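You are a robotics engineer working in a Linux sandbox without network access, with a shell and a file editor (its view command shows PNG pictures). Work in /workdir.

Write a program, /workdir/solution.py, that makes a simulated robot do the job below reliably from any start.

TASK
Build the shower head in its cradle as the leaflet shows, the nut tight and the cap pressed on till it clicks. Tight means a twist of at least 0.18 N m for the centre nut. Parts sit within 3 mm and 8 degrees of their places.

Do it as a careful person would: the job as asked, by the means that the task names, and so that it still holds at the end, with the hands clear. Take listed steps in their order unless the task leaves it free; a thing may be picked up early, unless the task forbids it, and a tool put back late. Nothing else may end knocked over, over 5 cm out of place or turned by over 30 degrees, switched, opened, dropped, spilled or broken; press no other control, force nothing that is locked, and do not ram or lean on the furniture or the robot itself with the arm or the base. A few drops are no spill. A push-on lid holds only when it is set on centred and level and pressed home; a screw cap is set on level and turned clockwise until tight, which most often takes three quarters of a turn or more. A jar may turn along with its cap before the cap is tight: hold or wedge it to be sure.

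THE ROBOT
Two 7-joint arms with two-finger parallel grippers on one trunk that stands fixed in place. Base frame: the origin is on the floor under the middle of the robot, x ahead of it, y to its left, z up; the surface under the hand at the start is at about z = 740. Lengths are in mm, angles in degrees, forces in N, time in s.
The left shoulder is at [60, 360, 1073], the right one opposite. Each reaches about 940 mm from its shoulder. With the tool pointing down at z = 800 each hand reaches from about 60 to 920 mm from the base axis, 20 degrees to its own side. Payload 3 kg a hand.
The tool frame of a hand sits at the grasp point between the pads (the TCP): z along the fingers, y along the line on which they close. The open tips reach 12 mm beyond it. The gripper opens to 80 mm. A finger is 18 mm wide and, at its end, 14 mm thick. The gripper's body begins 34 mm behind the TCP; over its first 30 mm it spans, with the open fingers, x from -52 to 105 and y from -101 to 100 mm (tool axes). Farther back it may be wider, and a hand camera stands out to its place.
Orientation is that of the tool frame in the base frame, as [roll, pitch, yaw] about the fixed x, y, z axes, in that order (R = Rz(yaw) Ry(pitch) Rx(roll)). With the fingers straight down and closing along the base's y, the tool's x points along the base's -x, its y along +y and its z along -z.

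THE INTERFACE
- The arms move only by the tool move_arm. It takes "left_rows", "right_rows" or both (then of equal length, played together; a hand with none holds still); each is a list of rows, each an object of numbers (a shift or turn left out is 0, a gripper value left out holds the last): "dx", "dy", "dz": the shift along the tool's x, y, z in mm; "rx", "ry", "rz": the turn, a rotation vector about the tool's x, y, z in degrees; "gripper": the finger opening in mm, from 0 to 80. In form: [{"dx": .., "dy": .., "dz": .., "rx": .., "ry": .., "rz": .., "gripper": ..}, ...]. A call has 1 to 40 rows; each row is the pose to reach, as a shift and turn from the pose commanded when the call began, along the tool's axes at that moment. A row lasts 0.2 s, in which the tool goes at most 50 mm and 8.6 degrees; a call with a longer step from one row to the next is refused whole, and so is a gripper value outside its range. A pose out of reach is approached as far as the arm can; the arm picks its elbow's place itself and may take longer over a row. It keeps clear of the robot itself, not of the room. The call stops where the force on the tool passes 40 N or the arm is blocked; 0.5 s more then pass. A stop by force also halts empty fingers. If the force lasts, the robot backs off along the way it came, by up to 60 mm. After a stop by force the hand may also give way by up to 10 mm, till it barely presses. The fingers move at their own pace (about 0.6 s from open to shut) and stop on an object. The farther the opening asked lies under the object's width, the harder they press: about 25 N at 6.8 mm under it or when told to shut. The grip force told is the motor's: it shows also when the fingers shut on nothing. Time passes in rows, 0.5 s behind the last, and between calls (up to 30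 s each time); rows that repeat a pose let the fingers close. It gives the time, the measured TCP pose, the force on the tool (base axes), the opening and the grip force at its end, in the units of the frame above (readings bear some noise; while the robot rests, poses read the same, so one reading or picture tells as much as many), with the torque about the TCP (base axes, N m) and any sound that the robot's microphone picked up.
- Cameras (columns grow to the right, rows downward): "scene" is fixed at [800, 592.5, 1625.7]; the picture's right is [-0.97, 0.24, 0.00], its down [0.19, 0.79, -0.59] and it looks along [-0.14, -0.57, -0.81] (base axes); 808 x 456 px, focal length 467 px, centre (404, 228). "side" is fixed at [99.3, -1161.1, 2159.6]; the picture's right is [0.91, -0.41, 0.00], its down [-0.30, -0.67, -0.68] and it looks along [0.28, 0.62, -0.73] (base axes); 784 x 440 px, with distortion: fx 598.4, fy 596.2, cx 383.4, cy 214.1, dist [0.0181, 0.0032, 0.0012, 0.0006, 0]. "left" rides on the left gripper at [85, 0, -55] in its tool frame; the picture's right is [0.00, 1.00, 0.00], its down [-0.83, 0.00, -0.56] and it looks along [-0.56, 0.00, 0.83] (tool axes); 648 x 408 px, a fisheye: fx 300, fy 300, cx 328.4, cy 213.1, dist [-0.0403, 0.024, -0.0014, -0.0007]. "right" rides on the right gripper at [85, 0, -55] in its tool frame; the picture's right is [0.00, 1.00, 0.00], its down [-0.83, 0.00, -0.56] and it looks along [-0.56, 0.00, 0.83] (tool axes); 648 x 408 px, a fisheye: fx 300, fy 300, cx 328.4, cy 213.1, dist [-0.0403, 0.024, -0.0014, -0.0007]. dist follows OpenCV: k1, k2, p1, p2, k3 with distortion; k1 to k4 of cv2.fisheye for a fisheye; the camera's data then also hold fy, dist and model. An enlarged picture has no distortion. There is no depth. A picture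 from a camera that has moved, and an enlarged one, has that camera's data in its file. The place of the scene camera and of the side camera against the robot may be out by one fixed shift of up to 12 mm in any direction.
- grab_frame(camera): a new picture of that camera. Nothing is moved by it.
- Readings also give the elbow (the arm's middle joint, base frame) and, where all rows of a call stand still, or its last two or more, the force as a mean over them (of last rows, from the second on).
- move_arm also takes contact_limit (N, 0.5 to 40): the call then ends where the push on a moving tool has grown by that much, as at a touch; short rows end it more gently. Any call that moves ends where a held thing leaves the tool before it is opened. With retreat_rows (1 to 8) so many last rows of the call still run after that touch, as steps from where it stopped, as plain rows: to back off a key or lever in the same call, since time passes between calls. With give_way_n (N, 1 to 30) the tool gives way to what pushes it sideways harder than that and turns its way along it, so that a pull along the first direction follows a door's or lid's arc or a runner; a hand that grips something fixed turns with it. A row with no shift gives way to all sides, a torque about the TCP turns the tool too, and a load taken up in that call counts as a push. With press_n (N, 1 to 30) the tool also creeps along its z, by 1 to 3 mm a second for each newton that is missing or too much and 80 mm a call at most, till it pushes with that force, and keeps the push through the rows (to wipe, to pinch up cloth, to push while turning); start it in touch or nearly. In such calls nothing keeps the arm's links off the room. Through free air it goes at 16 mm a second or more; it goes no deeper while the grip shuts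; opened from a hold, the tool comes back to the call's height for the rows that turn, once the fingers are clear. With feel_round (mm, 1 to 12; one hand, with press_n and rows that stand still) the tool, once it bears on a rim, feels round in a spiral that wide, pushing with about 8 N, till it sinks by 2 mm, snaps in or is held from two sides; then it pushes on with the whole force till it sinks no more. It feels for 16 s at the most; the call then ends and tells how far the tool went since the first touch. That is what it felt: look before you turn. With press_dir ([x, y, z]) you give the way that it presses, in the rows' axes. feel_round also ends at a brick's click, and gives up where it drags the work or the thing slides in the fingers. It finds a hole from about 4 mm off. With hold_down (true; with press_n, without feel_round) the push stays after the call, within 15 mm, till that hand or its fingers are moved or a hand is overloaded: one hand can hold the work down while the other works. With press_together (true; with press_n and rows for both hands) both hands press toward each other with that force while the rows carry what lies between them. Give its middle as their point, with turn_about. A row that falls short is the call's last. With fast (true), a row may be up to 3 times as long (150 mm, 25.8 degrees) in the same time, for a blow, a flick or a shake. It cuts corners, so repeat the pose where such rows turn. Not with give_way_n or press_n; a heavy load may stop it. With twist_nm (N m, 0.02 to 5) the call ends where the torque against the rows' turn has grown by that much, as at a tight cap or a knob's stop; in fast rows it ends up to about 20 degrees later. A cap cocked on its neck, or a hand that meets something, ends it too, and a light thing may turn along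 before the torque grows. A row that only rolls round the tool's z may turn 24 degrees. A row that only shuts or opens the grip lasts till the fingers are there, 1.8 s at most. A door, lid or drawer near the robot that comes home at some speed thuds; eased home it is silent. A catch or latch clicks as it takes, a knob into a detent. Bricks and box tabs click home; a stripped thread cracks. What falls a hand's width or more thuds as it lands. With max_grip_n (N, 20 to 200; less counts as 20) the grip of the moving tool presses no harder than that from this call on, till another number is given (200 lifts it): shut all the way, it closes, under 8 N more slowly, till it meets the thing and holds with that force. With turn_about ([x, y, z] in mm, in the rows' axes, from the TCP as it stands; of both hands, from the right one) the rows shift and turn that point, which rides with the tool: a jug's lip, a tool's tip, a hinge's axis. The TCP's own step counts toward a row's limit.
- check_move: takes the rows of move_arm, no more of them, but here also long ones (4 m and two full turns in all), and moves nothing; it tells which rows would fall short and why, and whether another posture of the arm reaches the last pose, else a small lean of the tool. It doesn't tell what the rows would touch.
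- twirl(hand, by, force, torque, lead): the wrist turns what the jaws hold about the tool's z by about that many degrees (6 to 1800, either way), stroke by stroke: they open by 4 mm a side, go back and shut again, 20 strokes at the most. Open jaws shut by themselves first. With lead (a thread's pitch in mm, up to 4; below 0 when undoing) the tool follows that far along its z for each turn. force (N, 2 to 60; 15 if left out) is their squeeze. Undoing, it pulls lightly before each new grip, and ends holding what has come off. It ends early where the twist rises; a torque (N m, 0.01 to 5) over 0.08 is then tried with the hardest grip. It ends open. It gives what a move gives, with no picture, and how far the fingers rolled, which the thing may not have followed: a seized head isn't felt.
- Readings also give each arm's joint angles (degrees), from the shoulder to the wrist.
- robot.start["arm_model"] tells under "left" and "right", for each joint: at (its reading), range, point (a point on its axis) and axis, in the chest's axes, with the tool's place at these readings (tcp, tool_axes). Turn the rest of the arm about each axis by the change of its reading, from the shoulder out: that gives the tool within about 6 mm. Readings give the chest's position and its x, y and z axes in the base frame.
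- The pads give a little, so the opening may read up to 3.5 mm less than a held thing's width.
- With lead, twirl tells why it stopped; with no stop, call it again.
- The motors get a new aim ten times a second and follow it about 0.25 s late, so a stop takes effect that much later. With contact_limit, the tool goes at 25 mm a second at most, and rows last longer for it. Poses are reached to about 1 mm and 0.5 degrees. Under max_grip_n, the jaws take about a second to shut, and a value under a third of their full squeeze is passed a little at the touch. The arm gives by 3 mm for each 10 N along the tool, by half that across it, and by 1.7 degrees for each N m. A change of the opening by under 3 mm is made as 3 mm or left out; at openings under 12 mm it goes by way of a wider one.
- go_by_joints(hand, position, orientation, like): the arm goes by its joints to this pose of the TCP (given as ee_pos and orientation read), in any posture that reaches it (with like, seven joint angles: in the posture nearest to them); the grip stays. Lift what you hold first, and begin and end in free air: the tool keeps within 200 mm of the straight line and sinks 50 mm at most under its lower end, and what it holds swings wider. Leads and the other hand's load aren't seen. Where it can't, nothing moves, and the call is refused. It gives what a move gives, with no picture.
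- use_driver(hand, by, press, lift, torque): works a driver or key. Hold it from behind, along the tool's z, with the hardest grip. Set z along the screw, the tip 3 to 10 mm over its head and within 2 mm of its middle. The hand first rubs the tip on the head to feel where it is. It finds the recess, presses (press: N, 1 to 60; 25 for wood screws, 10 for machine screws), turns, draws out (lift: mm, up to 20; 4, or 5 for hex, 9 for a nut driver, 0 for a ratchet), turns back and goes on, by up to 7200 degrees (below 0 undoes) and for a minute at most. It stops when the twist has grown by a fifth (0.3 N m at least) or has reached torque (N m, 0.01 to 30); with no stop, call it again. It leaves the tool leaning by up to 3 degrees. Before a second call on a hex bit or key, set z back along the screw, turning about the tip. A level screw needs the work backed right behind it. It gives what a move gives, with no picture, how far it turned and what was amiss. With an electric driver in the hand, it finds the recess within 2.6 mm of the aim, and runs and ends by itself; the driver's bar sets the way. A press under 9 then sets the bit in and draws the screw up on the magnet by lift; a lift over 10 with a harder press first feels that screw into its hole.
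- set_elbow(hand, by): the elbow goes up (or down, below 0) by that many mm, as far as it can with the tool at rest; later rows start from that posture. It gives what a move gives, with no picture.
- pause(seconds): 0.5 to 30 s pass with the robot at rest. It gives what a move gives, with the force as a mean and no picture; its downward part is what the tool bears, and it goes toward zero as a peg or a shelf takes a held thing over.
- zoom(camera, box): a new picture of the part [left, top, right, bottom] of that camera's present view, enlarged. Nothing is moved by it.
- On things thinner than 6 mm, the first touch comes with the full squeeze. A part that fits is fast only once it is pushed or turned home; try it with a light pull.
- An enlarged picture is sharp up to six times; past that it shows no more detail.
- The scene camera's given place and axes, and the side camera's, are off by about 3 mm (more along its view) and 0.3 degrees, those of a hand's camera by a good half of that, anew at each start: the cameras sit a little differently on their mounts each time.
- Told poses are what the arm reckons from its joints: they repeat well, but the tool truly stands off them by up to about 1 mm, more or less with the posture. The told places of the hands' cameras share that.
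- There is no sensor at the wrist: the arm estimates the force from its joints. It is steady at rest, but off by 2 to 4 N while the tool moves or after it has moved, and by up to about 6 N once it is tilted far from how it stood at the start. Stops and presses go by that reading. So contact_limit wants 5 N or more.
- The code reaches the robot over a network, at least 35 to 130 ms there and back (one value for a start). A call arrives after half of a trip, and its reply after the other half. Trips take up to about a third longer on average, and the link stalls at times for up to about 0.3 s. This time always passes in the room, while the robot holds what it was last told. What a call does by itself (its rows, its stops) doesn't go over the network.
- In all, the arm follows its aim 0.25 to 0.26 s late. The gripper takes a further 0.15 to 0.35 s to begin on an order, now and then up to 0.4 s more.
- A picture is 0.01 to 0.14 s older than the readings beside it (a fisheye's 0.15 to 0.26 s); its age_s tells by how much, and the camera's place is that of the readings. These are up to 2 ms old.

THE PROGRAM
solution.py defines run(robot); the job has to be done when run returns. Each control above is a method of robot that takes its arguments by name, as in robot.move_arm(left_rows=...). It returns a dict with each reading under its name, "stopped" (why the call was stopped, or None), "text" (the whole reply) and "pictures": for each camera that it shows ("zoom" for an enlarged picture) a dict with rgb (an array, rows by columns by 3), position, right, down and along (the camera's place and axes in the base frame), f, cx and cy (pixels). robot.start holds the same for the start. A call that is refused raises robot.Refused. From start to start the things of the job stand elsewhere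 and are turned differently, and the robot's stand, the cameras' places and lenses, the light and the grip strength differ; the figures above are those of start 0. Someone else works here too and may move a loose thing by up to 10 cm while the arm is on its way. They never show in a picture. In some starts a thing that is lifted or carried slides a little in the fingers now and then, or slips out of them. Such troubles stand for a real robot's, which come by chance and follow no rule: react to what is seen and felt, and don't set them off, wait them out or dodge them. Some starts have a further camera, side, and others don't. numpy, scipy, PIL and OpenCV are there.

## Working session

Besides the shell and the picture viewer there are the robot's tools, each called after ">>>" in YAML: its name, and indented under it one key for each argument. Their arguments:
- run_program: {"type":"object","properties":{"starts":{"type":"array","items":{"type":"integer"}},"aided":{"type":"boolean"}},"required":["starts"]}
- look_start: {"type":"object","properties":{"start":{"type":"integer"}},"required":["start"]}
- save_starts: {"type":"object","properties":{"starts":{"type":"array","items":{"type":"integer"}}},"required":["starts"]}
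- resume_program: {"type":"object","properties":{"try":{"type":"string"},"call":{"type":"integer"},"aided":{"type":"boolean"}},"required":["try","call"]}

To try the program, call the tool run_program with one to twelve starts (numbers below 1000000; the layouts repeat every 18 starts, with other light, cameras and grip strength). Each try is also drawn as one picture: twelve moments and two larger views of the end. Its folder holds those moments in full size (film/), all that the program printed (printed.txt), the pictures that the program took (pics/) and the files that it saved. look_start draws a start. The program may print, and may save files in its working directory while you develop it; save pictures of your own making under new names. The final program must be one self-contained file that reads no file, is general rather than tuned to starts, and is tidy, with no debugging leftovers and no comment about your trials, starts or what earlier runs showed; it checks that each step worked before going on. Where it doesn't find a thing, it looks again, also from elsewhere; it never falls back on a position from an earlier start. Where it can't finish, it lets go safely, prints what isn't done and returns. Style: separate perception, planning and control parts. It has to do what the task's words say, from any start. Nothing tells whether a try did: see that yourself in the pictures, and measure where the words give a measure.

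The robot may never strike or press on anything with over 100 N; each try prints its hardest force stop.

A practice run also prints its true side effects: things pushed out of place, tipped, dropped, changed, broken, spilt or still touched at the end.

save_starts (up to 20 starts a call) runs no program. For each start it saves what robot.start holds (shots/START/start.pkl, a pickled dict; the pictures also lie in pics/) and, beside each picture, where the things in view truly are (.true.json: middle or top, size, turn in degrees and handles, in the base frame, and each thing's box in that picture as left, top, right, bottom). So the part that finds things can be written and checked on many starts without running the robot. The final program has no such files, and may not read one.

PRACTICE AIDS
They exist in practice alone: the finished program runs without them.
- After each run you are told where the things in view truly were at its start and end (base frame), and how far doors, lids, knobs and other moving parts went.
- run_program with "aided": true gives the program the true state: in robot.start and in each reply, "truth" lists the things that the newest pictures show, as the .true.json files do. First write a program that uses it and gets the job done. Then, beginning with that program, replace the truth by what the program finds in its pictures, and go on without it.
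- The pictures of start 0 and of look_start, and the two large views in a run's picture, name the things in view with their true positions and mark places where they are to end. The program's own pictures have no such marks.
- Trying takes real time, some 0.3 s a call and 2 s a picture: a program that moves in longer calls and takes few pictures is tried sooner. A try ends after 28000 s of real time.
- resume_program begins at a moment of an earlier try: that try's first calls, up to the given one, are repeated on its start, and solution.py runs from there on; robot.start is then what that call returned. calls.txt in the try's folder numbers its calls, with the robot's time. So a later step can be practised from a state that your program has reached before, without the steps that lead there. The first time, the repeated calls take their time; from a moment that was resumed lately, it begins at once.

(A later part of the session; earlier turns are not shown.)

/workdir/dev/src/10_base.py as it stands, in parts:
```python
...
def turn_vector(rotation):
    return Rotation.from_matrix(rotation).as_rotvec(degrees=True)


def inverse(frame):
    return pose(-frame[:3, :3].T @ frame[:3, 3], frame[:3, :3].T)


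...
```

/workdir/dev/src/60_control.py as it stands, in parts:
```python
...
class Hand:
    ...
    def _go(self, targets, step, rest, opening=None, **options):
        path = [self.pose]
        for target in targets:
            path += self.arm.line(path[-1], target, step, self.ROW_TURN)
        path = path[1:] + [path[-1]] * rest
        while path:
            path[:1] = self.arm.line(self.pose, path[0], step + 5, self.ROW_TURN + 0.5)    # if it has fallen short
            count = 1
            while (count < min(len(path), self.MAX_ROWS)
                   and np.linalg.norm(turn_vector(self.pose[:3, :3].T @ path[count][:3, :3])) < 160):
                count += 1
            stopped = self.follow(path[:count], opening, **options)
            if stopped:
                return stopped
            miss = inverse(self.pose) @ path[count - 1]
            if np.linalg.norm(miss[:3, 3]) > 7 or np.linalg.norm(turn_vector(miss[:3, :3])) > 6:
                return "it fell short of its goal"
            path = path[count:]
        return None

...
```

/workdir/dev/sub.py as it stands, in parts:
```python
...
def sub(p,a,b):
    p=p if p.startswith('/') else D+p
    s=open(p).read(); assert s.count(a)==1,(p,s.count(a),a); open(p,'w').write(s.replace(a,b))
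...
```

```bash
cd /workdir; sed -n 420,540p dev/src/70_job.py; sed -n 150,215p runs/033_start213/log.txt | cut -c1-330
```

```text
        if fit.support < 0.6:
            raise Trouble("the nut doesn't show on its thread")
        nut.pose = pose(fit.pose[:3, 3])
        return nut.pose[2, 3] - self.world.table - SHOULDER

    def surround(self, part, yaw):
        """Brings the open fingers round a part of the assembly."""
        hand, opening = self.hand, part.model.width + SLACK
        grip = pose(part.pose[:3, 3]) @ grip_pose(part.model, yaw, 0)
        if apart(hand.pose, grip) < 5 and abs(hand.pose[2, 3] - grip[2, 3]) < 5:
            hand.move(grip, rest=2)
            return
        hand.travel(raised(grip, 25), self.world.terrain(), opening)
        if hand.feel(grip, step=4) and hand.pose[2, 3] > grip[2, 3] + 2:
            raise Trouble(f"the fingers met something over the {part.model.name}")

    def run_nut_down(self):
        """Long strokes while the nut runs freely."""
        hand, nut = self.hand, self.world.part(NUT)
        for _ in range(12):
            self.surround(nut, hand.arm.neutral_yaw(nut.middle) + Arm.STROKE)
            angle = min(2 * Arm.STROKE, (self.nut_gap() - 1.4) * 360 / THREAD_PITCH)
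            if angle < 60:
                return
            hand.shut()
            hand.screw(nut.middle, angle, THREAD_PITCH)
            hand.open(NUT.width + SLACK)
            nut.pose = raised(nut.pose, -angle * THREAD_PITCH / 360)
        raise Trouble("the nut doesn't run down its thread")

    def tighten_nut(self):
        """Short strokes, with the other hand holding the work, until the fingers slip over the nut's corners."""
        world, hand, holder = self.world, self.hand, self.other_hand
        nut, holding = world.part(NUT), plan_holding(holder.arm, world)
        if holding is None:
            raise Trouble("the housing can't be held against the nut")
        start = holding.yaw + 180 * holder.arm.side + 24
        self.surround(nut, start)
        gap = self.nut_gap()
        holder.move(*holding.approach, opening=0)
        holder.move(holding.tool, step=10, rest=2)
        holder.bear_down(self.HOLDING_FORCE)
        slips = 0
        for stroke in range(1, 25):
            slips = slips + 1 if self.short_stroke(nut) else 0
            if slips == 3:
                break
            nut.pose[2, 3] = world.table + SHOULDER + max(gap - stroke * 48 * THREAD_PITCH / 360, 0)
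            self.surround(nut, start)
        holder.move(raised(holder.pose, 12), step=6, rest=0)
        holder.move(*holding.approach[::-1])
        holder.park(world.table)
        hand.move(raised(hand.pose, 25), step=8, rest=2)
        if slips < 3 or self.nut_gap() > 1.5:
            raise Trouble("the nut doesn't come tight")

    def short_stroke(self, nut):
        """Turns the nut by 48 degrees; tells whether its corners pushed the fingers apart instead."""
        hand, holder, openings = self.hand, self.other_hand, []
        hand.shut()
        for _ in range(6):
            holder.read(hand.reply)
            if not holder.bears_down:
                raise Trouble("the other hand doesn't hold the housing")
            hand.screw(nut.middle, 8)
            openings.append(hand.opening)
        hand.open(NUT.width + SLACK)
        return np.ptp(openings) > 0.35

    def turn_back(self):
        """Turns the head back in its cradle, by the face's hub, where it has turned along with the nut."""
        world, face = self.world, self.world.part(FACE)
        for _ in range(5):
            view = self.look_down()
            hand = self.hand
            fits = [hand.locate(Thing(FACE, turned(face.pose, angle)), [(1, 1, 0.5, 0.1, 0.1, 5)],
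                                [world.part(NUT)], view=view) for angle in (0, -15, -30, -45)]
            angle = wrap(yaw_of(face.pose) - yaw_of(max(fits, key=lambda fit: fit.support).pose) - 20, 60) + 20
            if abs(angle) < 4:
                return
            between_pods = yaw_of(face.pose) - angle
            neutral = hand.arm.neutral_yaw(face.middle)
            self.surround(face, neutral + wrap(between_pods - neutral, 60))
            hand.shut(2 * hand.GRIP)
            hand.screw(face.middle, -np.clip(angle, -12, 12))
            hand.open(FACE.width + 4)     # any wider, and the fingers may jam against the pods
            hand.move(raised(hand.pose, 25), step=8, rest=0)
        print("The head stays turned in its cradle.")

    def press_cap(self):
        world, hand = self.world, self.hand
        cap = world.part(CAP)
        rotation = pointing(hand.arm.neutral_yaw(cap.middle) + np.clip(hand.arm.roll(hand.pose), -110, 110))
        for force in (32, 38):
            top = pose(apply(cap.pose, (CAP.height + 12) * UP), rotation)
            hand.travel(raised(top, 12), world.terrain(), 0)
            hand.feel(raised(top, -18), step=2, force=force)
            hand.move(raised(top, 25), step=10, rest=0)
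            if hand.clicked:
                return
        raise Trouble("the cap didn't click")

    def clear_hands(self):
        if self.world:
            self.let_go()
        for hand in (self.hand, self.other_hand):
            with contextlib.suppress(Trouble):
                hand.park(self.world.table if self.world else TABLE_GUESS)


def run(robot):
    fitter = Fitter(robot)
    try:
        fitter.build()
        print("The shower head is built.")
    except Trouble as trouble:
        undone = ", ".join(step.model.name for step in STEPS[fitter.steps_done:])
        print(f"Stopped: {trouble}. Not done: {undone}.")
    fitter.clear_hands()
   TRUE #57 rain pod [722.0, -62.0, 821.0] yaw -76.0 tilt 0
   TRUE #57 mist pod [745.0, -102.0, 821.0] yaw -30.0 tilt 0
   TRUE #57 centre nut [699.0, -100.0, 841.0] yaw -97.0 tilt 0
   TRUE #57 shower housing [699.0, -100.0, 796.0] yaw -91.0 tilt 0
#57 t=2406.8 L  n=2 g=0.0 {'max_grip_n': 30.0} -> [699.0, -98.6, 848.1] [-179.8, -0.1, 93.9] F[2.3, -1.9, 2.2] T[-0.03, 0.14, 0.07] w=28.5 gf=29.2 J[29,63,12,53,-12,65,-46]  OTHER F[-0.6, 0.7, 19.1]
#58 t=2407.5 L  n=1 g=  -> [699.0, -98.6, 848.1] [-179.9, -0.1, 93.9] F[1.8, -1.0, 2.8] T[0.04, 0.18, 0.04] w=28.5 gf=29.1 J[29,63,12,53,-12,65,-46]  OTHER F[-0.4, 0.7, 18.9]
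   TRUE #59 centre nut [699.0, -100.0, 841.0] yaw -98.0 tilt 0
#59 t=2409.2 L  n=3 g=  -> [699.5, -98.0, 847.9] [-180.0, -0.2, 86.1] F[2.4, 1.5, 0.1] T[-0.09, 0.04, 0.2] w=29.1 gf=27.1 J[29,63,13,54,-13,65,-53]  OTHER F[-0.4, 0.8, 19.0]
#60 t=2410.4 L  n=3 g=  -> [699.6, -98.4, 847.9] [179.9, -0.2, 78.3] F[2.3, 0.5, 0.0] T[-0.24, -0.15, 0.15] w=29.1 gf=26.9 J[28,63,14,54,-14,65,-61]  OTHER F[-0.4, 0.8, 19.2]
#61 t=2411.5 L  n=3 g=  -> [699.4, -99.1, 848.2] [179.8, -0.3, 70.0] F[4.6, -0.4, -0.6] T[-0.11, 0.31, 0.13] w=28.5 gf=25.3 J[28,63,16,54,-16,65,-69]  OTHER F[-0.4, 0.9, 19.3]
   TRUE #62 pod carrier [699.0, -101.0, 814.0] yaw -152.0 tilt 0
   TRUE #62 rain pod [723.0, -63.0, 821.0] yaw -77.0 tilt 0
   TRUE #62 rain pod [653.0, -100.0, 821.0] yaw -106.0 tilt 0
#62 t=2412.7 L  n=3 g=  -> [700.2, -98.8, 847.9] [179.9, 0.2, 62.5] F[3.3, -1.0, 0.1] T[-0.2, -0.1, 0.57] w=28.7 gf=25.1 J[27,63,17,53,-16,65,-76]  OTHER F[-0.2, 0.0, 16.4]
#63 t=2413.8 L  n=3 g=  -> [700.3, -99.2, 848.1] [179.9, 0.2, 54.3] F[2.1, -0.8, -0.9] T[-0.22, 0.0, 0.34] w=29.1 gf=27.1 J[26,64,18,53,-18,65,-84]  OTHER F[-0.4, 0.1, 18.7]
#64 t=2415.0 L  n=3 g=  -> [700.0, -99.6, 848.2] [179.9, 0.1, 46.2] F[0.5, -0.5, -1.7] T[-0.03, 0.15, 0.01] w=29.1 gf=27.5 J[26,64,19,53,-19,66,-92]  OTHER F[-0.4, -0.1, 18.6]
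#65 t=2416.4 L  n=3 g=40.0  -> [699.6, -99.7, 847.5] [179.9, 0.1, 45.7] F[0.1, 0.4, -0.2] T[-0.13, 0.09, -0.01] w=40.1 gf=0.1 J[26,64,19,53,-19,65,-92]  OTHER F[-0.2, 0.1, 18.3]
<< short_stroke True
>> surround centre nut@[699.11 -99.68 835.34] tilt 0.0 yaw 0.0 -86.0  [call 65]
#66 t=2418.7 L  n=9 g=  -> [699.1, -98.8, 848.3] [-179.8, -0.1, 94.0] F[-0.2, -0.2, 0.8] T[0.01, 0.05, 0.05] w=40.1 gf=0.0 J[29,63,12,53,-12,65,-46]  OTHER F[-0.1, -0.1, 18.3]
>> short_stroke centre nut@[699.11 -99.68 835.34] tilt 0.0 yaw 0.0  [call 66]
   TRUE #67 rubber seal [699.0, -101.0, 804.0] yaw 15.0 tilt 0
   TRUE #67 mist pod [677.0, -61.0, 821.0] yaw -55.0 tilt 0
#67 t=2420.3 L  n=2 g=0.0 {'max_grip_n': 30.0} -> [699.1, -98.5, 848.6] [-179.8, -0.1, 94.1] F[1.8, -0.6, 1.2] T[0.1, 0.29, 0.05] w=28.3 gf=29.0 J[29,63,12,53,-12,65,-46]  OTHER F[-0.1, -0.4, 18.7]
#68 t=2421.1 L  n=1 g=  -> [699.1, -98.6, 848.6] [-179.9, -0.1, 94.2] F[2.6, -1.3, 0.7] T[0.07, 0.33, 0.13] w=28.3 gf=29.2 J[29,63,12,53,-12,65,-46]  OTHER F[-0.4, -0.2, 18.7]
   TRUE #69 white strainer [699.0, -101.0, 793.0] yaw -30.0 tilt 0
   TRUE #69 flow limiter [699.0, -101.0, 802.0] yaw -11.0 tilt 0
   TRUE #69 mist pod [745.0, -104.0, 821.0] yaw -31.0 tilt 0
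   TRUE #69 centre nut [700.0, -101.0, 841.0] yaw -99.0 tilt 0
   TRUE #69 shower housing [700.0, -101.0, 796.0] yaw -91.0 tilt 0
#69 t=2422.7 L  n=3 g=  -> [699.6, -97.7, 848.7] [-180.0, -0.2, 86.6] F[2.6, 0.4, 0.1] T[0.06, 0.21, 0.23] w=29.1 gf=27.6 J[29,63,13,54,-13,65,-53]  OTHER F[-0.2, -0.4, 18.6]
#70 t=2423.9 L  n=3 g=  -> [699.7, -98.5, 848.6] [180.0, -0.2, 78.5] F[3.6, 0.4, -0.1] T[0.04, 0.08, 0.28] w=29.1 gf=27.8 J[28,63,14,53,-14,65,-61]  OTHER F[-0.2, -0.4, 18.8]
#71 t=2425.0 L  n=3 g=  -> [699.9, -99.1, 848.6] [179.9, -0.3, 70.3] F[2.2, -0.5, -0.9] T[0.06, 0.15, 0.02] w=28.7 gf=26.1 J[28,63,15,53,-15,65,-68]  OTHER F[-0.2, -0.2, 18.7]
#72 t=2426.2 L  n=3 g=  -> [699.6, -100.0, 848.6] [-179.9, -0.2, 62.5] F[3.3, -2.6, 0.5] T[-0.08, -0.03, 0.41] w=28.7 gf=25.6 J[27,64,16,53,-16,66,-76]  OTHER F[0.0, -0.4, 19.0]
#73 t=2427.4 L  n=3 g=  -> [699.9, -99.3, 848.8] [179.9, -0.2, 54.8] F[3.5, -1.7, -0.5] T[-0.06, -0.01, 0.38] w=29.1 gf=28.1 J[26,64,18,53,-18,66,-83]  OTHER F[-0.2, -0.3, 18.7]
   TRUE #74 mist pod [745.0, -103.0, 821.0] yaw -31.0 tilt 0
   TRUE #74 centre nut [699.0, -100.0, 841.0] yaw -99.0 tilt 0
#74 t=2428.5 L  n=3 g=  -> [699.8, -99.5, 849.0] [-179.9, -0.1, 46.4] F[5.9, -2.7, -0.8] T[-0.13, -0.04, 0.2] w=29.1 gf=27.6 J[26,64,19,53,-19,66,-91]  OTHER F[0.0, -0.1, 19.0]
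#75 t=2430.5 L  n=3 g=40.0  -> [699.5, -99.4, 849.3] [-180.0, -0.1, 46.4] F[-0.4, 0.4, -0.3] T[-0.11, -0.03, -0.05] w=40.1 gf=0.1 J[26,64,19,53,-19,66,-91]  OTHER F[-0.1, -0.2, 18.5]
<< short_stroke True
#76 t=2431.5 R  n=2 g=  -> [673.8, -171.2, 843.6] [179.9, 57.8, -110.3] F[1.0, 0.6, 0.4] T[-0.18, 0.06, -0.08] w=0.0 gf=24.1 J[127,-70,-116,122,1,6,-89] 
!! TROUBLE in tighten_nut: the right hand was stopped: it fell short of its goal
>> clear_hands   [call 76]
>> let_go   [call 76]
#77 t=2432.8 L  n=4 g=  -> [699.7, -99.6, 898.3] [-180.0, -0.1, 46.4] F[1.3, 0.7, -0.5] T[0.0, 0.13, -0.05] w=40.1 gf=0.1 J[26,60,20,53,-18,70,-92] 
#78 t=2437.6 L  n=21 g=  -> [402.2, 402.5, 1020.2] [-179.8, 0.0, 179.8] F[-0.9, -1.0, -0.2] T[0.05, -0.03, 0.09] w=40.1 gf=0.1 J[-9,-33,2,159,1,55,-8] 
#79 t=2441.4 R  n=16 g=  -> [400.2, -402.4, 1020.1] [179.7, 0.3, -180.0] F[1.5, -0.4, 0.7] T[0.09, 0.11, 0.05] w=0.0 gf=24.1 J[16,-37,-24,159,-16,56,6] 
>> tighten_nut   [call 79]
>> surround centre nut@[699.11 -99.68 835.34] tilt 0.0 yaw 0.0 -86.0  [call 79]
#80 t=2449.3 L  n=36 g=40.0  -> [698.2, -99.5, 870.2] [-179.8, -0.5, 93.8] F[1.2, 0.1, -0.3] T[-0.03, 0.21, 0.08] w=40.1 gf=0.0 J[26,62,18,53,-18,68,-44] 
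#81 t=2450.1 L  n=1 g=40.0  -> [699.6, -98.6, 873.5] [179.8, 0.1, 94.3] F[1.0, 0.6, -0.4] T[-0.15, 0.01, 0.02] w=40.1 gf=0.1 J[26,61,19,54,-18,67,-44] 
#82 t=2452.2 L  n=8 g= {'contact_limit': 7.0} -> [699.1, -99.5, 847.7] [179.8, 0.1, 93.8] F[-0.7, 0.3, 1.9] T[-0.08, -0.15, 0.12] w=40.1 gf=0.0 J[26,63,18,54,-18,65,-44] 
>> nut_gap   [call 82]
   fit1 #83 centre nut [699.81 -99.75 835.65] tilt 0.0 yaw -0.0 sup 0.92 n 129 (moved [ 0.7  -0.07  0.3 ])
<< nut_gap 0.30468488414256
#84 t=2456.4 R  n=17 g=0.0  -> [660.3, -207.5, 852.7] [179.3, 57.7, -110.4] F[0.1, -0.8, 1.7] T[-0.2, 0.08, -0.07] w=0.0 gf=24.3 J[120,-70,-114,125,-7,10,-85] 
#85 t=2458.2 R  n=6 g=  -> [674.6, -172.3, 846.3] [-179.9, 58.3, -109.8] F[-1.2, 0.7, 2.2] T[-0.35, -0.07, -0.21] w=0.0 gf=24.6 J[126,-72,-115,122,-7,7,-84] 
#86 t=2461.4 R  n=16 g= {'contact_limit': 7.0} -> [674.6, -171.9, 839.1] [180.0, 58.3, -109.8] F[-0.8, 1.5, 1.5] T[-0.35, -0.12, -0.22] w=0.0 gf=24.3 J[126,-73,-116,121,-7,7,-84] stopped in row 14 (right hand): the force on the tool changed by as much as was asked; the commanded pose now lies on the row's line, as far along as t
#87 t=2464.0 R  n=10 g= {'press_n': 18, 'hold_down': True, 'press_dir': [0.851, -0.0, 0.525]} -> [675.2, -171.9, 838.8] [-179.6, 58.6, -109.4] F[-0.7, 0.9, 18.2] T[-0.15, -0.08, -0.16] w=0.0 gf=24.3 J[126,-73,-116,121,-8,7,-84] 
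>> short_stroke centre nut@[699.81 -99.75 835.65] tilt 0.0 yaw 0.0  [call 87]
   TRUE #88 white strainer [698.0, -100.0, 793.0] yaw -29.0 tilt 0
   TRUE #88 flow limiter [698.0, -100.0, 802.0] yaw -10.0 tilt 0
   TRUE #88 rain pod [720.0, -142.0, 821.0] yaw -147.0 tilt 0
   TRUE #88 mist pod [674.0, -141.0, 821.0] yaw 172.0 tilt 0
   TRUE #88 mist pod [744.0, -103.0, 821.0] yaw -30.0 tilt 0
   TRUE #88 rain pod [652.0, -100.0, 821.0] yaw -105.0 tilt 0
```

```bash
cd /workdir; cat dev/hooks.py; cat dev/build.sh; cat dev/src/50_plan.py
```

```text
# ================= DEV ONLY =================
import pickle as _pk, os as _os, sys as _sys, traceback as _tb
np.set_printoptions(precision=2, suppress=True, linewidth=200)
_LOG = open('log.txt', 'w')
def log(*a):
    print(*a, file=_LOG); _LOG.flush()
_STD = ('t:', 'left_', 'right_', 'chest', 'left joints', 'right joints')
_SEEN = {}
def _truth(s):
    T = s.truth
    if isinstance(T, dict): T = [t for v in T.values() for t in (v['things'] if isinstance(v, dict) and 'things' in v else v if isinstance(v, list) else [])]
    for t in T:
        if not isinstance(t, dict) or 'centre' not in t: continue
        key = (t['name'], *t['centre'], t.get('yaw'), t.get('tilt'))
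        if key not in _SEEN:
            _SEEN[key] = 1; log('   TRUE #%d %s %s yaw %s tilt %s' % (s.n, t['name'], t['centre'], t.get('yaw'), t.get('tilt')))
class _Proxy:
    def __init__(s, robot):
        s._r = robot; s.start = robot.start; s.Refused = robot.Refused; s.n = 0; s.truth = {}; s.last = robot.start; s.t = 0
    def __getattr__(s, name):
        f = getattr(s._r, name)
        def call(**kw):
            s.n += 1
            try: r = f(**kw)
            except s.Refused as e:
                log('#%d %s REFUSED %s' % (s.n, name, e)); raise
            if 'truth' in r: s.truth = r['truth']; _truth(s)
            if name in ('zoom', 'grab_frame'): return r
            s.last = r; s.t = r.get('t', s.t)
            h = kw.get('hand') or ('left' if 'left_rows' in kw else 'right')
            rows = kw.get(h + '_rows')
            o = {k: v for k, v in kw.items() if not k.endswith('_rows') and k != 'hand'}
            extra = ' | '.join(l for l in r['text'].split('\n') if not l.startswith(_STD))
            oth = r.get(('left' if h == 'right' else 'right') + '_wrist_force', [0])
            if np.abs(oth).max() > 8: extra += ' OTHER F%s' % oth
            if name == 'check_move':
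                if 'fall short' in extra: log('#%d check %s' % (s.n, extra))
                return r
            log('#%d t=%s %s %s n=%s g=%s %s -> %s %s F%s T%s w=%s gf=%s J%s %s' % (s.n, r.get('t'), h[0].upper(), name if name != 'move_arm' else '', len(rows) if rows else '', rows[-1].get('gripper', '') if rows else '', o or '',
                r.get(h + '_ee_pos'), r.get(h + '_orientation'), r.get(h + '_wrist_force'), r.get(h + '_wrist_torque'), r.get(h + '_gripper_width'), r.get(h + '_grasp_force'), str([round(a) for a in r.get(h + '_joint angles', [])]).replace(' ', ''), extra))
            return r
        return call
_PROXY = [None]; _FITS = []
_solve = EdgeFit.solve
def _solve_logged(self):
    f = _solve(self); n = _PROXY[0].n if _PROXY[0] else 0; k = len(_FITS); _FITS.append(1)
    m = self.thing.model
    log('   fit%d #%d %s %s tilt %.1f yaw %.1f sup %.2f n %d (moved %s)' % (k, n, m.name, f.pose[:3, 3], tilt_of(f.pose), yaw_of(f.pose), f.support, f.count, f.pose[:3, 3] - self.thing.pose[:3, 3]))
    _os.makedirs('fits', exist_ok=True)
    im = (255 * (self.view.rgb[..., ::-1] / 255.) ** 0.7).astype(np.uint8).copy()
    if f.count:
        for u in self.view.project(apply(f.pose, self.points)):
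            cv2.circle(im, (int(u[0] * 16), int(u[1] * 16)), 14, (0, 255, 0) if f.support > .55 else (0, 0, 255), -1, cv2.LINE_AA, 4)
    im = cv2.rotate(im, cv2.ROTATE_180).copy()
    cv2.putText(im, '%d #%d %s %.2f' % (k, n, m.name, f.support), (5, 22), 0, .7, (0, 255, 255), 2)
    cv2.imwrite('fits/%03d.jpg' % k, im)
    return f
EdgeFit.solve = _solve_logged
def _desc(a):
    if isinstance(a, Step): return a.model.name + ('' if a.socket is None else str(a.socket))
    if isinstance(a, Model): return a.name
    if isinstance(a, Thing): return '%s@%s tilt %.1f yaw %.1f' % (a.model.name, a.pose[:3, 3], tilt_of(a.pose), yaw_of(a.pose))
    if isinstance(a, Grasp): return 'grasp(%s %s yaw %.0f lean %.0f open %.0f cost %.1f)' % (_desc(a.part), 'L' if a.arm.side > 0 else 'R', a.arm.yaw(a.tool), -np.degrees(np.arcsin(a.local[2, 0])), a.opening, a.cost)
    if isinstance(a, np.ndarray) and a.shape == (4, 4): return '%s yaw %.1f' % (a[:3, 3], yaw_of(a))
    if isinstance(a, np.ndarray) and a.shape == (3,): return str(a)
    if isinstance(a, (World, TopView, Hand)) or callable(a): return ''
    return str(a)
def _wrap(cls, name, after=None):
    f = cls.__dict__[name]
    if isinstance(f, staticmethod): return
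    def g(self, *a, **k):
        log('>> %s %s  [call %d]' % (name, ' '.join(_desc(x) for x in a), _PROXY[0].n))
        try: r = f(self, *a, **k)
        except Trouble as e:
            log('!! TROUBLE in %s: %s' % (name, e)); raise
        if r is not None: log('<< %s %s' % (name, _desc(r)))
        if after: after(self, *a)
        return r
    setattr(cls, name, g)
_NS = [0]
def _after_update(w, tv):
    log('   loose', [(t.model.name[:9], *np.round(t.middle).astype(int).tolist()) for t in w.loose])
    COL = np.array([(90,60,30),(255,255,255),(0,0,0),(0,255,0),(255,120,0),(0,0,255),(0,200,200),(0,130,255),(110,150,190)], float)
    sh, seen = tv.layer(7); im = (np.stack(list(sh.values()), -1)[..., :9] @ COL * seen[..., None]).astype(np.uint8)
    im[w.fixtures > 10] = im[w.fixtures > 10] * .5 + [60, 0, 60]; im[w.fixtures == 10] = (20, 70, 130)
    for x in w.things(): cv2.circle(im, tuple(int(v) for v in ((x.middle[:2] - AREA_CORNER) / 2)[::-1]), int(x.model.radius / 2 + 3), (255, 0, 255), 1)
    cv2.imwrite('survey%d.png' % _NS[0], im[::-1, ::-1]); _NS[0] += 1
if 'Fitter' in globals():
    for _n in [n for n, f in vars(Fitter).items() if callable(f) and n not in ('__init__', 'use', 'build', 'check_load', 'measure_load', 'persist', 'look_down', 'recover')]: _wrap(Fitter, _n)
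    _wrap(Fitter, 'measure_load', lambda s: log('   load', s.hand.load.pose[:3, 3], turn_vector(np.diag([-1., 1, -1]) @ s.hand.load.pose[:3, :3] @ turn([0, 0, -yaw_of(pose(rotation=np.diag([-1., 1, -1])) @ s.hand.load.pose)]))))
    _wrap(World, 'update', _after_update)
    _wrap(Lookout, 'find_world', lambda s: log('   offsets', [h.offset for h in s.hands], [h.mount[:3, 3] for h in s.hands]))
_OBJ = {('m', m.name): m for m in [HOUSING, *(s.model for s in STEPS)]}
_OBJ.update({('s', i): s for i, s in enumerate(STEPS)})
def _plain(o, memo):
    """objects as dicts, so that no class has to be importable"""
    if id(o) in memo: return {'@ref': memo[id(o)]}
    if isinstance(o, _Proxy): return {'@robot': 1}
    if isinstance(o, (Model, Step)): return {'@obj': next(k for k, v in _OBJ.items() if v is o)}
    if isinstance(o, (Hand, Fitter, Lookout, World, Thing, Arm, Grasp, Release, Sweep)):
        memo[id(o)] = n = len(memo)
        return {'@cls': type(o).__name__, '@id': n, '@d': {k: _plain(v, memo) for k, v in vars(o).items() if k != 'reply'}}
    if isinstance(o, list): return [_plain(v, memo) for v in o]
    return o
def _revive(o, memo, robot):
    if isinstance(o, list): return [_revive(v, memo, robot) for v in o]
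    if isinstance(o, dict):
        if '@ref' in o: return memo[o['@ref']]
        if '@robot' in o: return robot
        if '@obj' in o: return _OBJ[o['@obj']]
        if '@cls' in o:
            memo[o['@id']] = x = object.__new__(globals()[o['@cls']])
            for k, v in o['@d'].items(): setattr(x, k, _revive(v, memo, robot))
            return x
    return o
def _dumping(name):
    f = getattr(Fitter, name)
    def g(self, *a):
        _os.makedirs('states', exist_ok=True); memo = {}
        _pk.dump(dict(t=_PROXY[0].t, name=name, state=_plain([self, list(a)], memo)), open('states/%d_%s.pkl' % (_PROXY[0].n, name), 'wb'))
        return f(self, *a)
    setattr(Fitter, name, g)
for _n in ('bring_in', 'retrieve', 'run_nut_down', 'tighten_nut', 'turn_back', 'press_cap'): _dumping(_n)
def revive(robot, files):
    D = min((_pk.load(open('/workdir/runs/' + f, 'rb')) for f in files), key=lambda d: abs(d['t'] - robot.start['t']))
    f, args = _revive(D['state'], {}, robot)
    for h in f.hands: h.read(robot.start)
    return f, D['name'], args
_main = globals().get('run')
def run(robot):
    _PROXY[0] = p = _Proxy(robot)
    try:
        (globals().get('experiment') or _main)(p)
    except Exception:
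        log(_tb.format_exc()); raise
#!/bin/bash
# build.sh [final | dev | experiment file]
cd /workdir
if [ "$1" = final ]; then cat dev/src/*.py > solution.py
else cat dev/src/*.py dev/hooks.py > solution.py; [ -f "$1" ] && cat "$1" >> solution.py; fi
python3 -c "import ast;ast.parse(open('solution.py').read())" && wc -l solution.py


# ------------------------------------------------------------------ planning

class Arm:
    """What an arm reaches, and how its wrist gets from one pose to another.

    Where a method takes `tools`, that is one tool pose or an array of them.
    """
    FOLD, STRETCH = 235.0, 710.0    # usable distances from shoulder to wrist
    HAND, WRIST_OFFSET = 207.0, 88.0
    FOREARM_RADIUS = 62.0
    ROLL_RANGE = 150.0              # usable roll of the last joint to either side of its middle
    STROKE = 128.0                  # the part of it that is used for screwing

    def __init__(self, shoulder):
        self.shoulder = shoulder
        self.side = np.sign(shoulder[1])

    def neutral_yaw(self, points):
        """The tool's yaw with the last joint in the middle of its range."""
        return heading(points - self.shoulder) - 45.0 * self.side

    def yaw(self, tools):
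        """The way the camera faces, counted so that the last joint never wraps."""
        return self.neutral_yaw(tools[..., :3, 3]) + self.roll(tools)

    def roll(self, tools):
        """How far the last joint is from the middle of its range."""
        across, along = tools[..., :3, 0], tools[..., :3, 2]
        facing = along * across[..., 2:] / (along[..., 2:] - 1) - across
        return wrap(heading(facing) - self.neutral_yaw(tools[..., :3, 3]))

    def wrist(self, tools):
        """The middle of the wrist and the axis of its hinge."""
        axis = tools[..., :3, 2]
        end = tools[..., :3, 3] - self.HAND * axis
        hinge = unit(np.cross(axis, end - self.shoulder))
        return end - self.WRIST_OFFSET * np.cross(hinge, axis), hinge

    def stretch(self, tools):
        return np.linalg.norm(self.wrist(tools)[0] - self.shoulder, axis=-1)

    def reaches(self, tools):
        """Whether the arm reaches these poses and can rise from them."""
        spans = self.wrist(tools)[0] - self.shoulder
        return ((np.abs(self.roll(tools)) < self.ROLL_RANGE) & (np.linalg.norm(spans, axis=-1) < self.STRETCH)
                & (np.linalg.norm(spans[..., :2], axis=-1) > self.FOLD))

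    def drawn_in(self, tools):
        """These poses, each moved toward the shoulder as far as it lies out of reach."""
        excess = np.maximum(self.stretch(tools) - self.STRETCH + 5, 0)
        inward = unit((self.shoulder - tools[:, :3, 3]) * [1, 1, 0])
        return np.array([shifted(tool, shift) for tool, shift in zip(tools, excess[:, None] * inward)])

    def forearm(self, tools):
        """Points along the middle of the wrist and the forearm, which bulges to the left (first axis)."""
        wrist, hinge = self.wrist(tools)
        back = unit(self.shoulder - wrist)
        return np.array([wrist + length * back - left * hinge
                         for left, reach in ((0, 300), (35, 150), (70, 120)) for length in range(0, reach, 30)])

    def line(self, start, end, shift, angle):
        """Poses on the straight way, at most `shift` mm and `angle` degrees apart."""
        spin = self.yaw(end) - self.yaw(start)
        swing = turn_vector(turn(-spin * UP) @ end[:3, :3] @ start[:3, :3].T)
        way = end[:3, 3] - start[:3, 3]
        count = max(1, math.ceil(max(np.linalg.norm(way) / shift,
                                     np.linalg.norm(swing + spin * UP) / angle * 1.03)))
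        return [pose(start[:3, 3] + share * way,
                     turn(share * spin * UP) @ turn(share * swing) @ start[:3, :3])
                for share in np.arange(1, count + 1) / count]
```

```bash
cd /workdir; grep -h -o "\(row\|Row\|rows\)[^|]*\(reach\|short\)[^|]*" runs/*/log.txt | sed 's/[0-9.]\+/N/g' | sort | uniq -c | sort -rn | head; grep -h -B1 -A1 "hold_down" runs/027*/log.txt | cut -c1-260 | head -12; for d in runs/027* runs/030*; do grep -A1 "<< short_stroke True" $d/log.txt | grep " n=2 " | cut -c1-140; grep hold_down $d/log.txt | cut -c1-200 | sed 's/{.*}//'; done
```

```text
    152 row N (row N: joint N at its end (N is at the shoulder); short by N mm and N degrees)
     72 row N (row N: the arm is stretched; short by N mm and N degrees)
      4 row N (row N: the arm is stretched; short by N mm and N degrees) 
      2 row N (row N: the arm would meet the robot's body; short by N mm and N degrees)
#385 t=697.7 R  n=16 g= {'contact_limit': 7.0} -> [624.7, -70.9, 839.5] [179.5, 58.1, -110.3] F[0.2, 0.4, 0.6] T[0.04, -0.07, -0.45] w=0.0 gf=17.7 J[36,33,-16,118,111,49,-142] stopped in row 10 (right hand): the force on the tool changed by as much as was aske
#386 t=700.2 R  n=10 g= {'press_n': 18, 'hold_down': True, 'press_dir': [0.849, -0.005, 0.528]} -> [626.4, -70.4, 839.6] [-179.6, 58.4, -109.5] F[-0.5, 0.7, 18.6] T[0.21, 0.05, -0.39] w=0.0 gf=16.6 J[35,33,-16,118,112,50,-143] 
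>> short_stroke centre nut@[649.19   1.68 836.29] tilt 0.0 yaw 0.0  [call 386]
--
#627 t=1180.8 R  n=16 g= {'contact_limit': 7.0} -> [624.7, -71.8, 839.7] [179.5, 58.2, -110.6] F[-0.1, 0.3, 2.0] T[-0.25, 0.36, -0.22] w=0.0 gf=22.7 J[137,-70,-116,127,3,-8,-87] stopped in row 12 (right hand): the force on the tool changed by as much as was as
#628 t=1183.4 R  n=10 g= {'press_n': 18, 'hold_down': True, 'press_dir': [0.85, -0.005, 0.527]} -> [625.3, -71.3, 839.7] [-179.9, 58.5, -110.1] F[1.4, -0.6, 16.8] T[-0.07, 0.21, -0.28] w=0.0 gf=22.8 J[137,-71,-116,127,3,-8,-87] 
>> short_stroke centre nut@[649.42   0.6  836.67] tilt 0.0 yaw 0.0  [call 628]
--
#438 t=830.6 R  n=16 g= {'contact_limit': 7.0} -> [624.2, -20.2, 839.8] [-179.8, 58.0, -109.9] F[0.1, 0.0, 3.4] T[-0.03, 0.2, 0.32] w=0.0 gf=25.7 J[55,38,-32,115,119,53,-137] stopped in row 11 (right hand): the force on the tool changed by as much as was asked
#439 t=833.2 R  n=10 g= {'press_n': 18, 'hold_down': True, 'press_dir': [0.848, 0.002, 0.53]} -> [625.2, -20.0, 839.6] [-179.6, 58.5, -109.8] F[0.7, 1.0, 17.2] T[-0.07, 0.2, 0.12] w=0.0 gf=25.3 J[55,39,-32,115,120,54,-138] 
>> short_stroke centre nut@[649.09  50.54 836.97] tilt 0.0 yaw 0.0  [call 439]
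--
#476 t=815.1 R  n=2 g=  -> [623.9, -71.0, 842.7] [180.0, 57.7, -109.9] F[0.2, -0.1, -1.4] T[0.07, -0.06, -0.41] w=0.0 gf=17.2 J[36,32,-16,11
#386 t=700.2 R  n=10 g=  -> [626.4, -70.4, 839.6] [-179.6, 58.4, -109.5] F[-0.5, 0.7, 18.6] T[0.21, 0.05, -0.39] w=0.0 gf=16.6 J[
#698 t=1273.0 R  n=2 g=  -> [624.2, -71.6, 845.4] [179.4, 58.1, -110.7] F[0.5, -2.4, 0.3] T[0.06, 0.4, -0.07] w=0.0 gf=22.8 J[137,-70,-115,1
#628 t=1183.4 R  n=10 g=  -> [625.3, -71.3, 839.7] [-179.9, 58.5, -110.1] F[1.4, -0.6, 16.8] T[-0.07, 0.21, -0.28] w=0.0 gf=22.8 J
#509 t=929.5 R  n=2 g=  -> [623.6, -20.2, 844.3] [-179.9, 57.9, -109.9] F[1.5, 0.3, 3.0] T[-0.23, 0.22, 0.23] w=0.0 gf=25.6 J[55,38,-32,116,
#439 t=833.2 R  n=10 g=  -> [625.2, -20.0, 839.6] [-179.6, 58.5, -109.8] F[0.7, 1.0, 17.2] T[-0.07, 0.2, 0.12] w=0.0 gf=25.3 J[55,3
#533 t=938.7 R  n=2 g=  -> [624.6, -70.8, 843.0] [-179.3, 58.0, -109.3] F[-1.2, -3.7, -0.4] T[0.29, 0.05, -0.17] w=0.0 gf=27.2 J[138,-69,-11
#453 t=830.2 R  n=10 g=  -> [624.7, -71.0, 840.0] [-178.8, 58.6, -108.7] F[-1.3, -3.1, 18.6] T[0.67, 0.0, -0.15] w=0.0 gf=27.4 J[1
#491 t=861.1 R  n=2 g=  -> [624.0, -170.3, 843.6] [179.7, 58.3, -110.2] F[3.9, 2.2, -1.1] T[0.23, -0.11, 0.04] w=0.0 gf=0.2 J[28,30,-20,124,
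#421 t=771.0 R  n=10 g=  -> [625.4, -170.2, 840.0] [-180.0, 59.0, -109.8] F[1.8, 0.8, 17.9] T[0.25, -0.14, 0.22] w=0.4 gf=1.2 J[2
#466 t=831.4 R  n=2 g=  -> [624.0, -71.2, 842.4] [-179.9, 58.2, -109.8] F[0.5, -2.7, -0.7] T[0.06, -0.08, 0.12] w=0.0 gf=19.2 J[18,31,2,118,
#386 t=723.2 R  n=10 g=  -> [626.0, -70.9, 839.5] [-179.3, 58.9, -109.2] F[0.6, -1.0, 19.6] T[0.15, -0.03, 0.03] w=0.0 gf=19.3 J[18
#521 t=927.4 R  n=2 g=  -> [624.9, -170.2, 843.6] [-180.0, 58.2, -110.0] F[0.1, 0.3, 0.0] T[0.04, 0.09, 0.02] w=0.0 gf=13.7 J[47,36,-40,124,
#431 t=810.5 R  n=10 g=  -> [626.3, -170.8, 840.1] [-179.6, 58.9, -109.7] F[-0.1, 0.9, 17.7] T[0.27, -0.01, 0.05] w=0.0 gf=13.8 J[46
#478 t=845.1 R  n=2 g=  -> [625.0, -71.4, 842.5] [-179.8, 58.2, -110.2] F[0.3, -1.1, -1.5] T[0.09, -0.04, 0.09] w=0.0 gf=19.0 J[22,31,-1,118
#398 t=738.0 R  n=10 g=  -> [626.9, -70.6, 839.5] [-179.3, 59.0, -109.7] F[1.0, -1.4, 18.1] T[0.18, -0.04, 0.24] w=0.0 gf=18.8 J[2
#508 t=874.5 R  n=2 g=  -> [624.5, 29.0, 841.0] [179.2, 58.0, -110.5] F[-0.8, 2.5, -2.0] T[0.04, -0.27, 0.23] w=0.0 gf=20.1 J[34,37,-4,109,1
#428 t=772.7 R  n=10 g=  -> [626.1, 30.2, 840.0] [179.9, 58.9, -109.9] F[-0.9, 3.0, 18.7] T[0.12, -0.42, 0.15] w=0.0 gf=19.9 J[34
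#1256 t=2419.8 R  n=2 g=  -> [674.3, -171.7, 844.8] [-179.8, 57.9, -109.9] F[0.1, 0.1, 1.9] T[-0.3, 0.07, -0.32] w=0.0 gf=24.1 J[127,-70,-11
#1196 t=2335.9 R  n=10 g=  -> [675.5, -171.8, 839.0] [-179.2, 58.1, -109.4] F[-0.9, 0.3, 16.3] T[-0.11, 0.08, -0.22] w=0.0 gf=24.2
#954 t=1789.6 R  n=2 g=  -> [674.1, -121.8, 845.0] [179.6, 58.0, -110.0] F[-1.0, -0.9, 0.7] T[0.24, -0.06, -0.26] w=0.0 gf=20.2 J[52,44,-43,
#894 t=1712.7 R  n=10 g=  -> [675.7, -121.7, 839.5] [-180.0, 58.5, -109.8] F[-0.9, -1.6, 16.8] T[0.18, 0.05, -0.16] w=0.0 gf=20.4
```

```bash
cd /workdir; grep -h "short by" runs/0[23]*/log.txt | grep -v "^#[0-9]* check" | sed 's/.*J\[[^]]*\]//' | cut -c1-300 | awk '{k=$0; gsub(/[0-9.]+/,"N",k); if(c[k]++<4) print}' | head -20; grep -h "short by" runs/0[23]*/log.txt | grep -o "short by [0-9.]* mm and [0-9.]* deg" | sort | uniq -c | sort -k4 -n | head -40
```

```text
#168 t=311.1 L  n=8 g=80.0  -> [804.1, 106.3, 1040.7] [-179.8, 0.1, -179.9] F[-1.1, -1.4, -1.0] T[0.16, -0.1, 0.02] w=79.5 gf=0.1 left hand out of reach, approached as far as the arm can: row 6 (row 6: the arm is stretched; short by 9.0 mm and 0.0 degrees)
#246 t=431.5 L  n=8 g=80.0  -> [805.1, 106.8, 1040.5] [-179.9, 0.3, 180.0] F[0.1, -0.8, -0.4] T[0.07, 0.0, 0.05] w=79.5 gf=0.0 left hand out of reach, approached as far as the arm can: row 6 (row 6: the arm is stretched; short by 8.0 mm and 0.0 degrees)
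#332 t=570.0 L  n=8 g=80.0  -> [804.5, 104.7, 1040.2] [179.8, 0.4, -179.9] F[-0.8, 0.4, -1.6] T[0.12, -0.07, -0.03] w=79.9 gf=0.1 left hand out of reach, approached as far as the arm can: row 6 (row 6: the arm is stretched; short by 6.0 mm and 0.0 degrees)
#153 t=276.2 L  n=8 g=80.0  -> [804.0, 107.5, 1040.5] [179.9, 0.0, -179.9] F[2.2, -0.9, 0.2] T[-0.09, 0.31, -0.03] w=79.5 gf=0.1 left hand out of reach, approached as far as the arm can: row 6 (row 6: the arm is stretched; short by 8.0 mm and 0.0 degrees)
#116 t=204.2 L  n=8 g=80.0  -> [802.6, 99.1, 1039.6] [-179.8, 0.2, 179.8] F[0.5, -0.2, 1.8] T[0.08, 0.07, 0.04] w=80.1 gf=0.0 left hand out of reach, approached as far as the arm can: row 7 (row 7: the arm is stretched; short by 40.0 mm and 0.0 degrees)
#270 t=481.3 L  n=8 g=80.0  -> [804.5, 105.7, 1039.5] [179.8, 0.3, 180.0] F[0.8, 1.5, -0.4] T[-0.12, 0.23, 0.05] w=80.1 gf=0.1 left hand out of reach, approached as far as the arm can: row 6 (row 6: the arm is stretched; short by 7.0 mm and 0.0 degrees)
#564 t=959.9 L  n=8 g=80.0  -> [804.8, 175.1, 1039.6] [179.9, 0.2, 180.0] F[0.7, 0.0, -0.1] T[-0.1, 0.12, 0.16] w=80.1 gf=0.0 left hand out of reach, approached as far as the arm can: row 5 (row 5: joint 1 at its end (1 is at the shoulder); short by 38.0 mm and 0.0 degrees)
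#566 t=960.8 L  n=5 g=80.0  -> [800.5, 171.3, 1039.7] [-179.8, -0.4, -180.0] F[1.5, 1.9, 0.5] T[-0.24, 0.25, 0.17] w=80.1 gf=0.1 left hand out of reach, approached as far as the arm can: row 1 (row 1: joint 1 at its end (1 is at the shoulder); short by 31.0 mm and 4.0 degrees)
#642 t=1053.5 L  n=8 g=80.0  -> [805.0, 176.8, 1038.8] [179.8, 0.2, -179.9] F[0.1, 0.2, -0.9] T[0.16, 0.11, 0.11] w=80.1 gf=0.0 left hand out of reach, approached as far as the arm can: row 5 (row 5: joint 1 at its end (1 is at the shoulder); short by 40.0 mm and 0.0 degrees)
#644 t=1054.4 L  n=5 g=80.0  -> [800.8, 172.3, 1039.0] [-179.9, -0.3, -179.9] F[0.7, 0.0, 0.0] T[0.14, 0.16, 0.19] w=80.1 gf=0.0 left hand out of reach, approached as far as the arm can: row 1 (row 1: joint 1 at its end (1 is at the shoulder); short by 31.0 mm and 4.0 degrees)
#312 t=564.2 L  n=8 g=80.0  -> [801.1, 99.2, 1041.2] [-179.7, 0.1, 179.9] F[-0.7, -1.4, 0.0] T[0.14, -0.15, 0.19] w=79.5 gf=0.0 left hand out of reach, approached as far as the arm can: row 7 (row 7: the arm is stretched; short by 39.0 mm and 0.0 degrees)
#390 t=666.4 L  n=8 g=80.0  -> [803.6, 104.6, 1040.3] [179.9, 0.3, -179.9] F[-1.7, 0.4, 0.4] T[-0.13, -0.28, 0.12] w=79.5 gf=0.1 left hand out of reach, approached as far as the arm can: row 6 (row 6: the arm is stretched; short by 6.0 mm and 0.0 degrees)
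#120 t=238.2 L  n=8 g=80.0  -> [803.1, 104.5, 1042.0] [-180.0, 0.2, 179.7] F[1.7, 0.7, 0.8] T[-0.04, 0.27, 0.19] w=80.1 gf=0.1 left hand out of reach, approached as far as the arm can: row 6 (row 6: the arm is stretched; short by 6.0 mm and 0.0 degrees)
#511 t=904.9 L  n=8 g=80.0  -> [803.8, 175.6, 1041.4] [-179.9, 0.2, -180.0] F[1.7, 1.7, 0.5] T[-0.06, 0.33, 0.17] w=80.1 gf=0.0 left hand out of reach, approached as far as the arm can: row 5 (row 5: joint 1 at its end (1 is at the shoulder); short by 38.0 mm and 0.0 degrees)
#513 t=905.7 L  n=5 g=80.0  -> [799.5, 171.4, 1041.6] [179.9, -0.2, 180.0] F[0.2, 1.3, -0.9] T[0.04, 0.12, 0.25] w=80.1 gf=0.1 left hand out of reach, approached as far as the arm can: row 1 (row 1: joint 1 at its end (1 is at the shoulder); short by 30.0 mm and 4.0 degrees)
#538 t=946.9 L  n=28 g=  -> [692.6, 0.6, 860.3] [179.7, 0.1, -159.5] F[-0.3, 1.1, 0.8] T[-0.12, 0.14, 0.09] w=28.3 gf=22.1 left hand out of reach, approached as far as the arm can: row 19 (row 19: joint 1 at its end (1 is at the shoulder); short by 7.0 mm and 2.0 degrees)
#546 t=966.8 L  n=31 g=80.0  -> [657.7, -24.6, 915.0] [180.0, -0.1, -141.4] F[0.8, 0.6, 1.9] T[0.03, 0.16, 0.12] w=79.4 gf=0.1 left hand out of reach, approached as far as the arm can: row 23 (row 23: joint 1 at its end (1 is at the shoulder); short by 10.0 mm and 1.0 degrees)
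#548 t=968.4 L  n=15 g=  -> [658.4, -22.5, 933.9] [180.0, 0.0, -141.4] F[-0.6, -0.4, -0.3] T[0.11, 0.03, 0.13] w=79.4 gf=0.1 left hand out of reach, approached as far as the arm can: row 1 (row 1: joint 1 at its end (1 is at the shoulder); short by 8.0 mm and 0.0 degrees)
#199 t=337.8 L  n=8 g=80.0  -> [803.2, 104.9, 1039.9] [179.8, 0.2, -179.8] F[-0.3, 1.0, -1.1] T[-0.05, 0.13, -0.03] w=80.0 gf=0.1 left hand out of reach, approached as far as the arm can: row 6 (row 6: the arm is stretched; short by 6.0 mm and 0.0 degrees)
#326 t=585.0 L  n=8 g=80.0  -> [803.5, 106.8, 1038.9] [179.9, 0.1, -180.0] F[0.0, 0.2, 0.1] T[-0.09, 0.17, 0.02] w=79.8 gf=0.0 left hand out of reach, approached as far as the arm can: row 6 (row 6: the arm is stretched; short by 8.0 mm and 0.0 degrees)
      2 short by 2.0 mm and 4.0 deg
      3 short by 2.0 mm and 8.0 deg
      1 short by 3.0 mm and 6.0 deg
      7 short by 3.0 mm and 4.0 deg
      1 short by 4.0 mm and 4.0 deg
      3 short by 4.0 mm and 0.0 deg
      5 short by 6.0 mm and 0.0 deg
      1 short by 7.0 mm and 0.0 deg
      1 short by 7.0 mm and 2.0 deg
      1 short by 7.0 mm and 3.0 deg
      4 short by 8.0 mm and 0.0 deg
      3 short by 9.0 mm and 0.0 deg
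      1 short by 10.0 mm and 1.0 deg
      5 short by 10.0 mm and 0.0 deg
      1 short by 11.0 mm and 0.0 deg
      2 short by 13.0 mm and 0.0 deg
      1 short by 14.0 mm and 0.0 deg
      1 short by 30.0 mm and 4.0 deg
      2 short by 31.0 mm and 4.0 deg
      2 short by 38.0 mm and 0.0 deg
      1 short by 39.0 mm and 0.0 deg
      2 short by 40.0 mm and 0.0 deg
```

```bash
cd /workdir; cat dev/sub.py; PYTHONPATH=dev python3 - <<'E'
from sub import *
sub('60_control.py','''            miss = inverse(self.pose) @ path[count - 1]
            if np.linalg.norm(miss[:3, 3]) > 7 or np.linalg.norm(turn_vector(miss[:3, :3])) > 6:
                return "it fell short of its goal"
''','''            miss = inverse(self.pose) @ path[count - 1]
            if "out of reach" in self.reply["text"] and (np.linalg.norm(miss[:3, 3]) > 7
                                                         or np.linalg.norm(turn_vector(miss[:3, :3])) > 6):
                return "it fell short of its goal"
''')
E
dev/build.sh dev; awk 'length>120{print FILENAME": "FNR": "length}' dev/src/*.py
```

```text
D='/workdir/dev/src/'
def sub(p,a,b):
    p=p if p.startswith('/') else D+p
    s=open(p).read(); assert s.count(a)==1,(p,s.count(a),a); open(p,'w').write(s.replace(a,b))
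def cut(p,a,b,new):
    """replace from the start of a up to the start of b (None: end of file)"""
    p=p if p.startswith('/') else D+p
    s=open(p).read(); assert s.count(a)==1,(p,s.count(a),a); i=s.index(a); j=len(s) if b is None else s.index(b,i+1); open(p,'w').write(s[:i]+new+s[j:])
2297 solution.py
dev/src/40_detect.py: 123: 125
dev/src/55_grasp.py: 337: 121
dev/src/70_job.py: 186: 121
```

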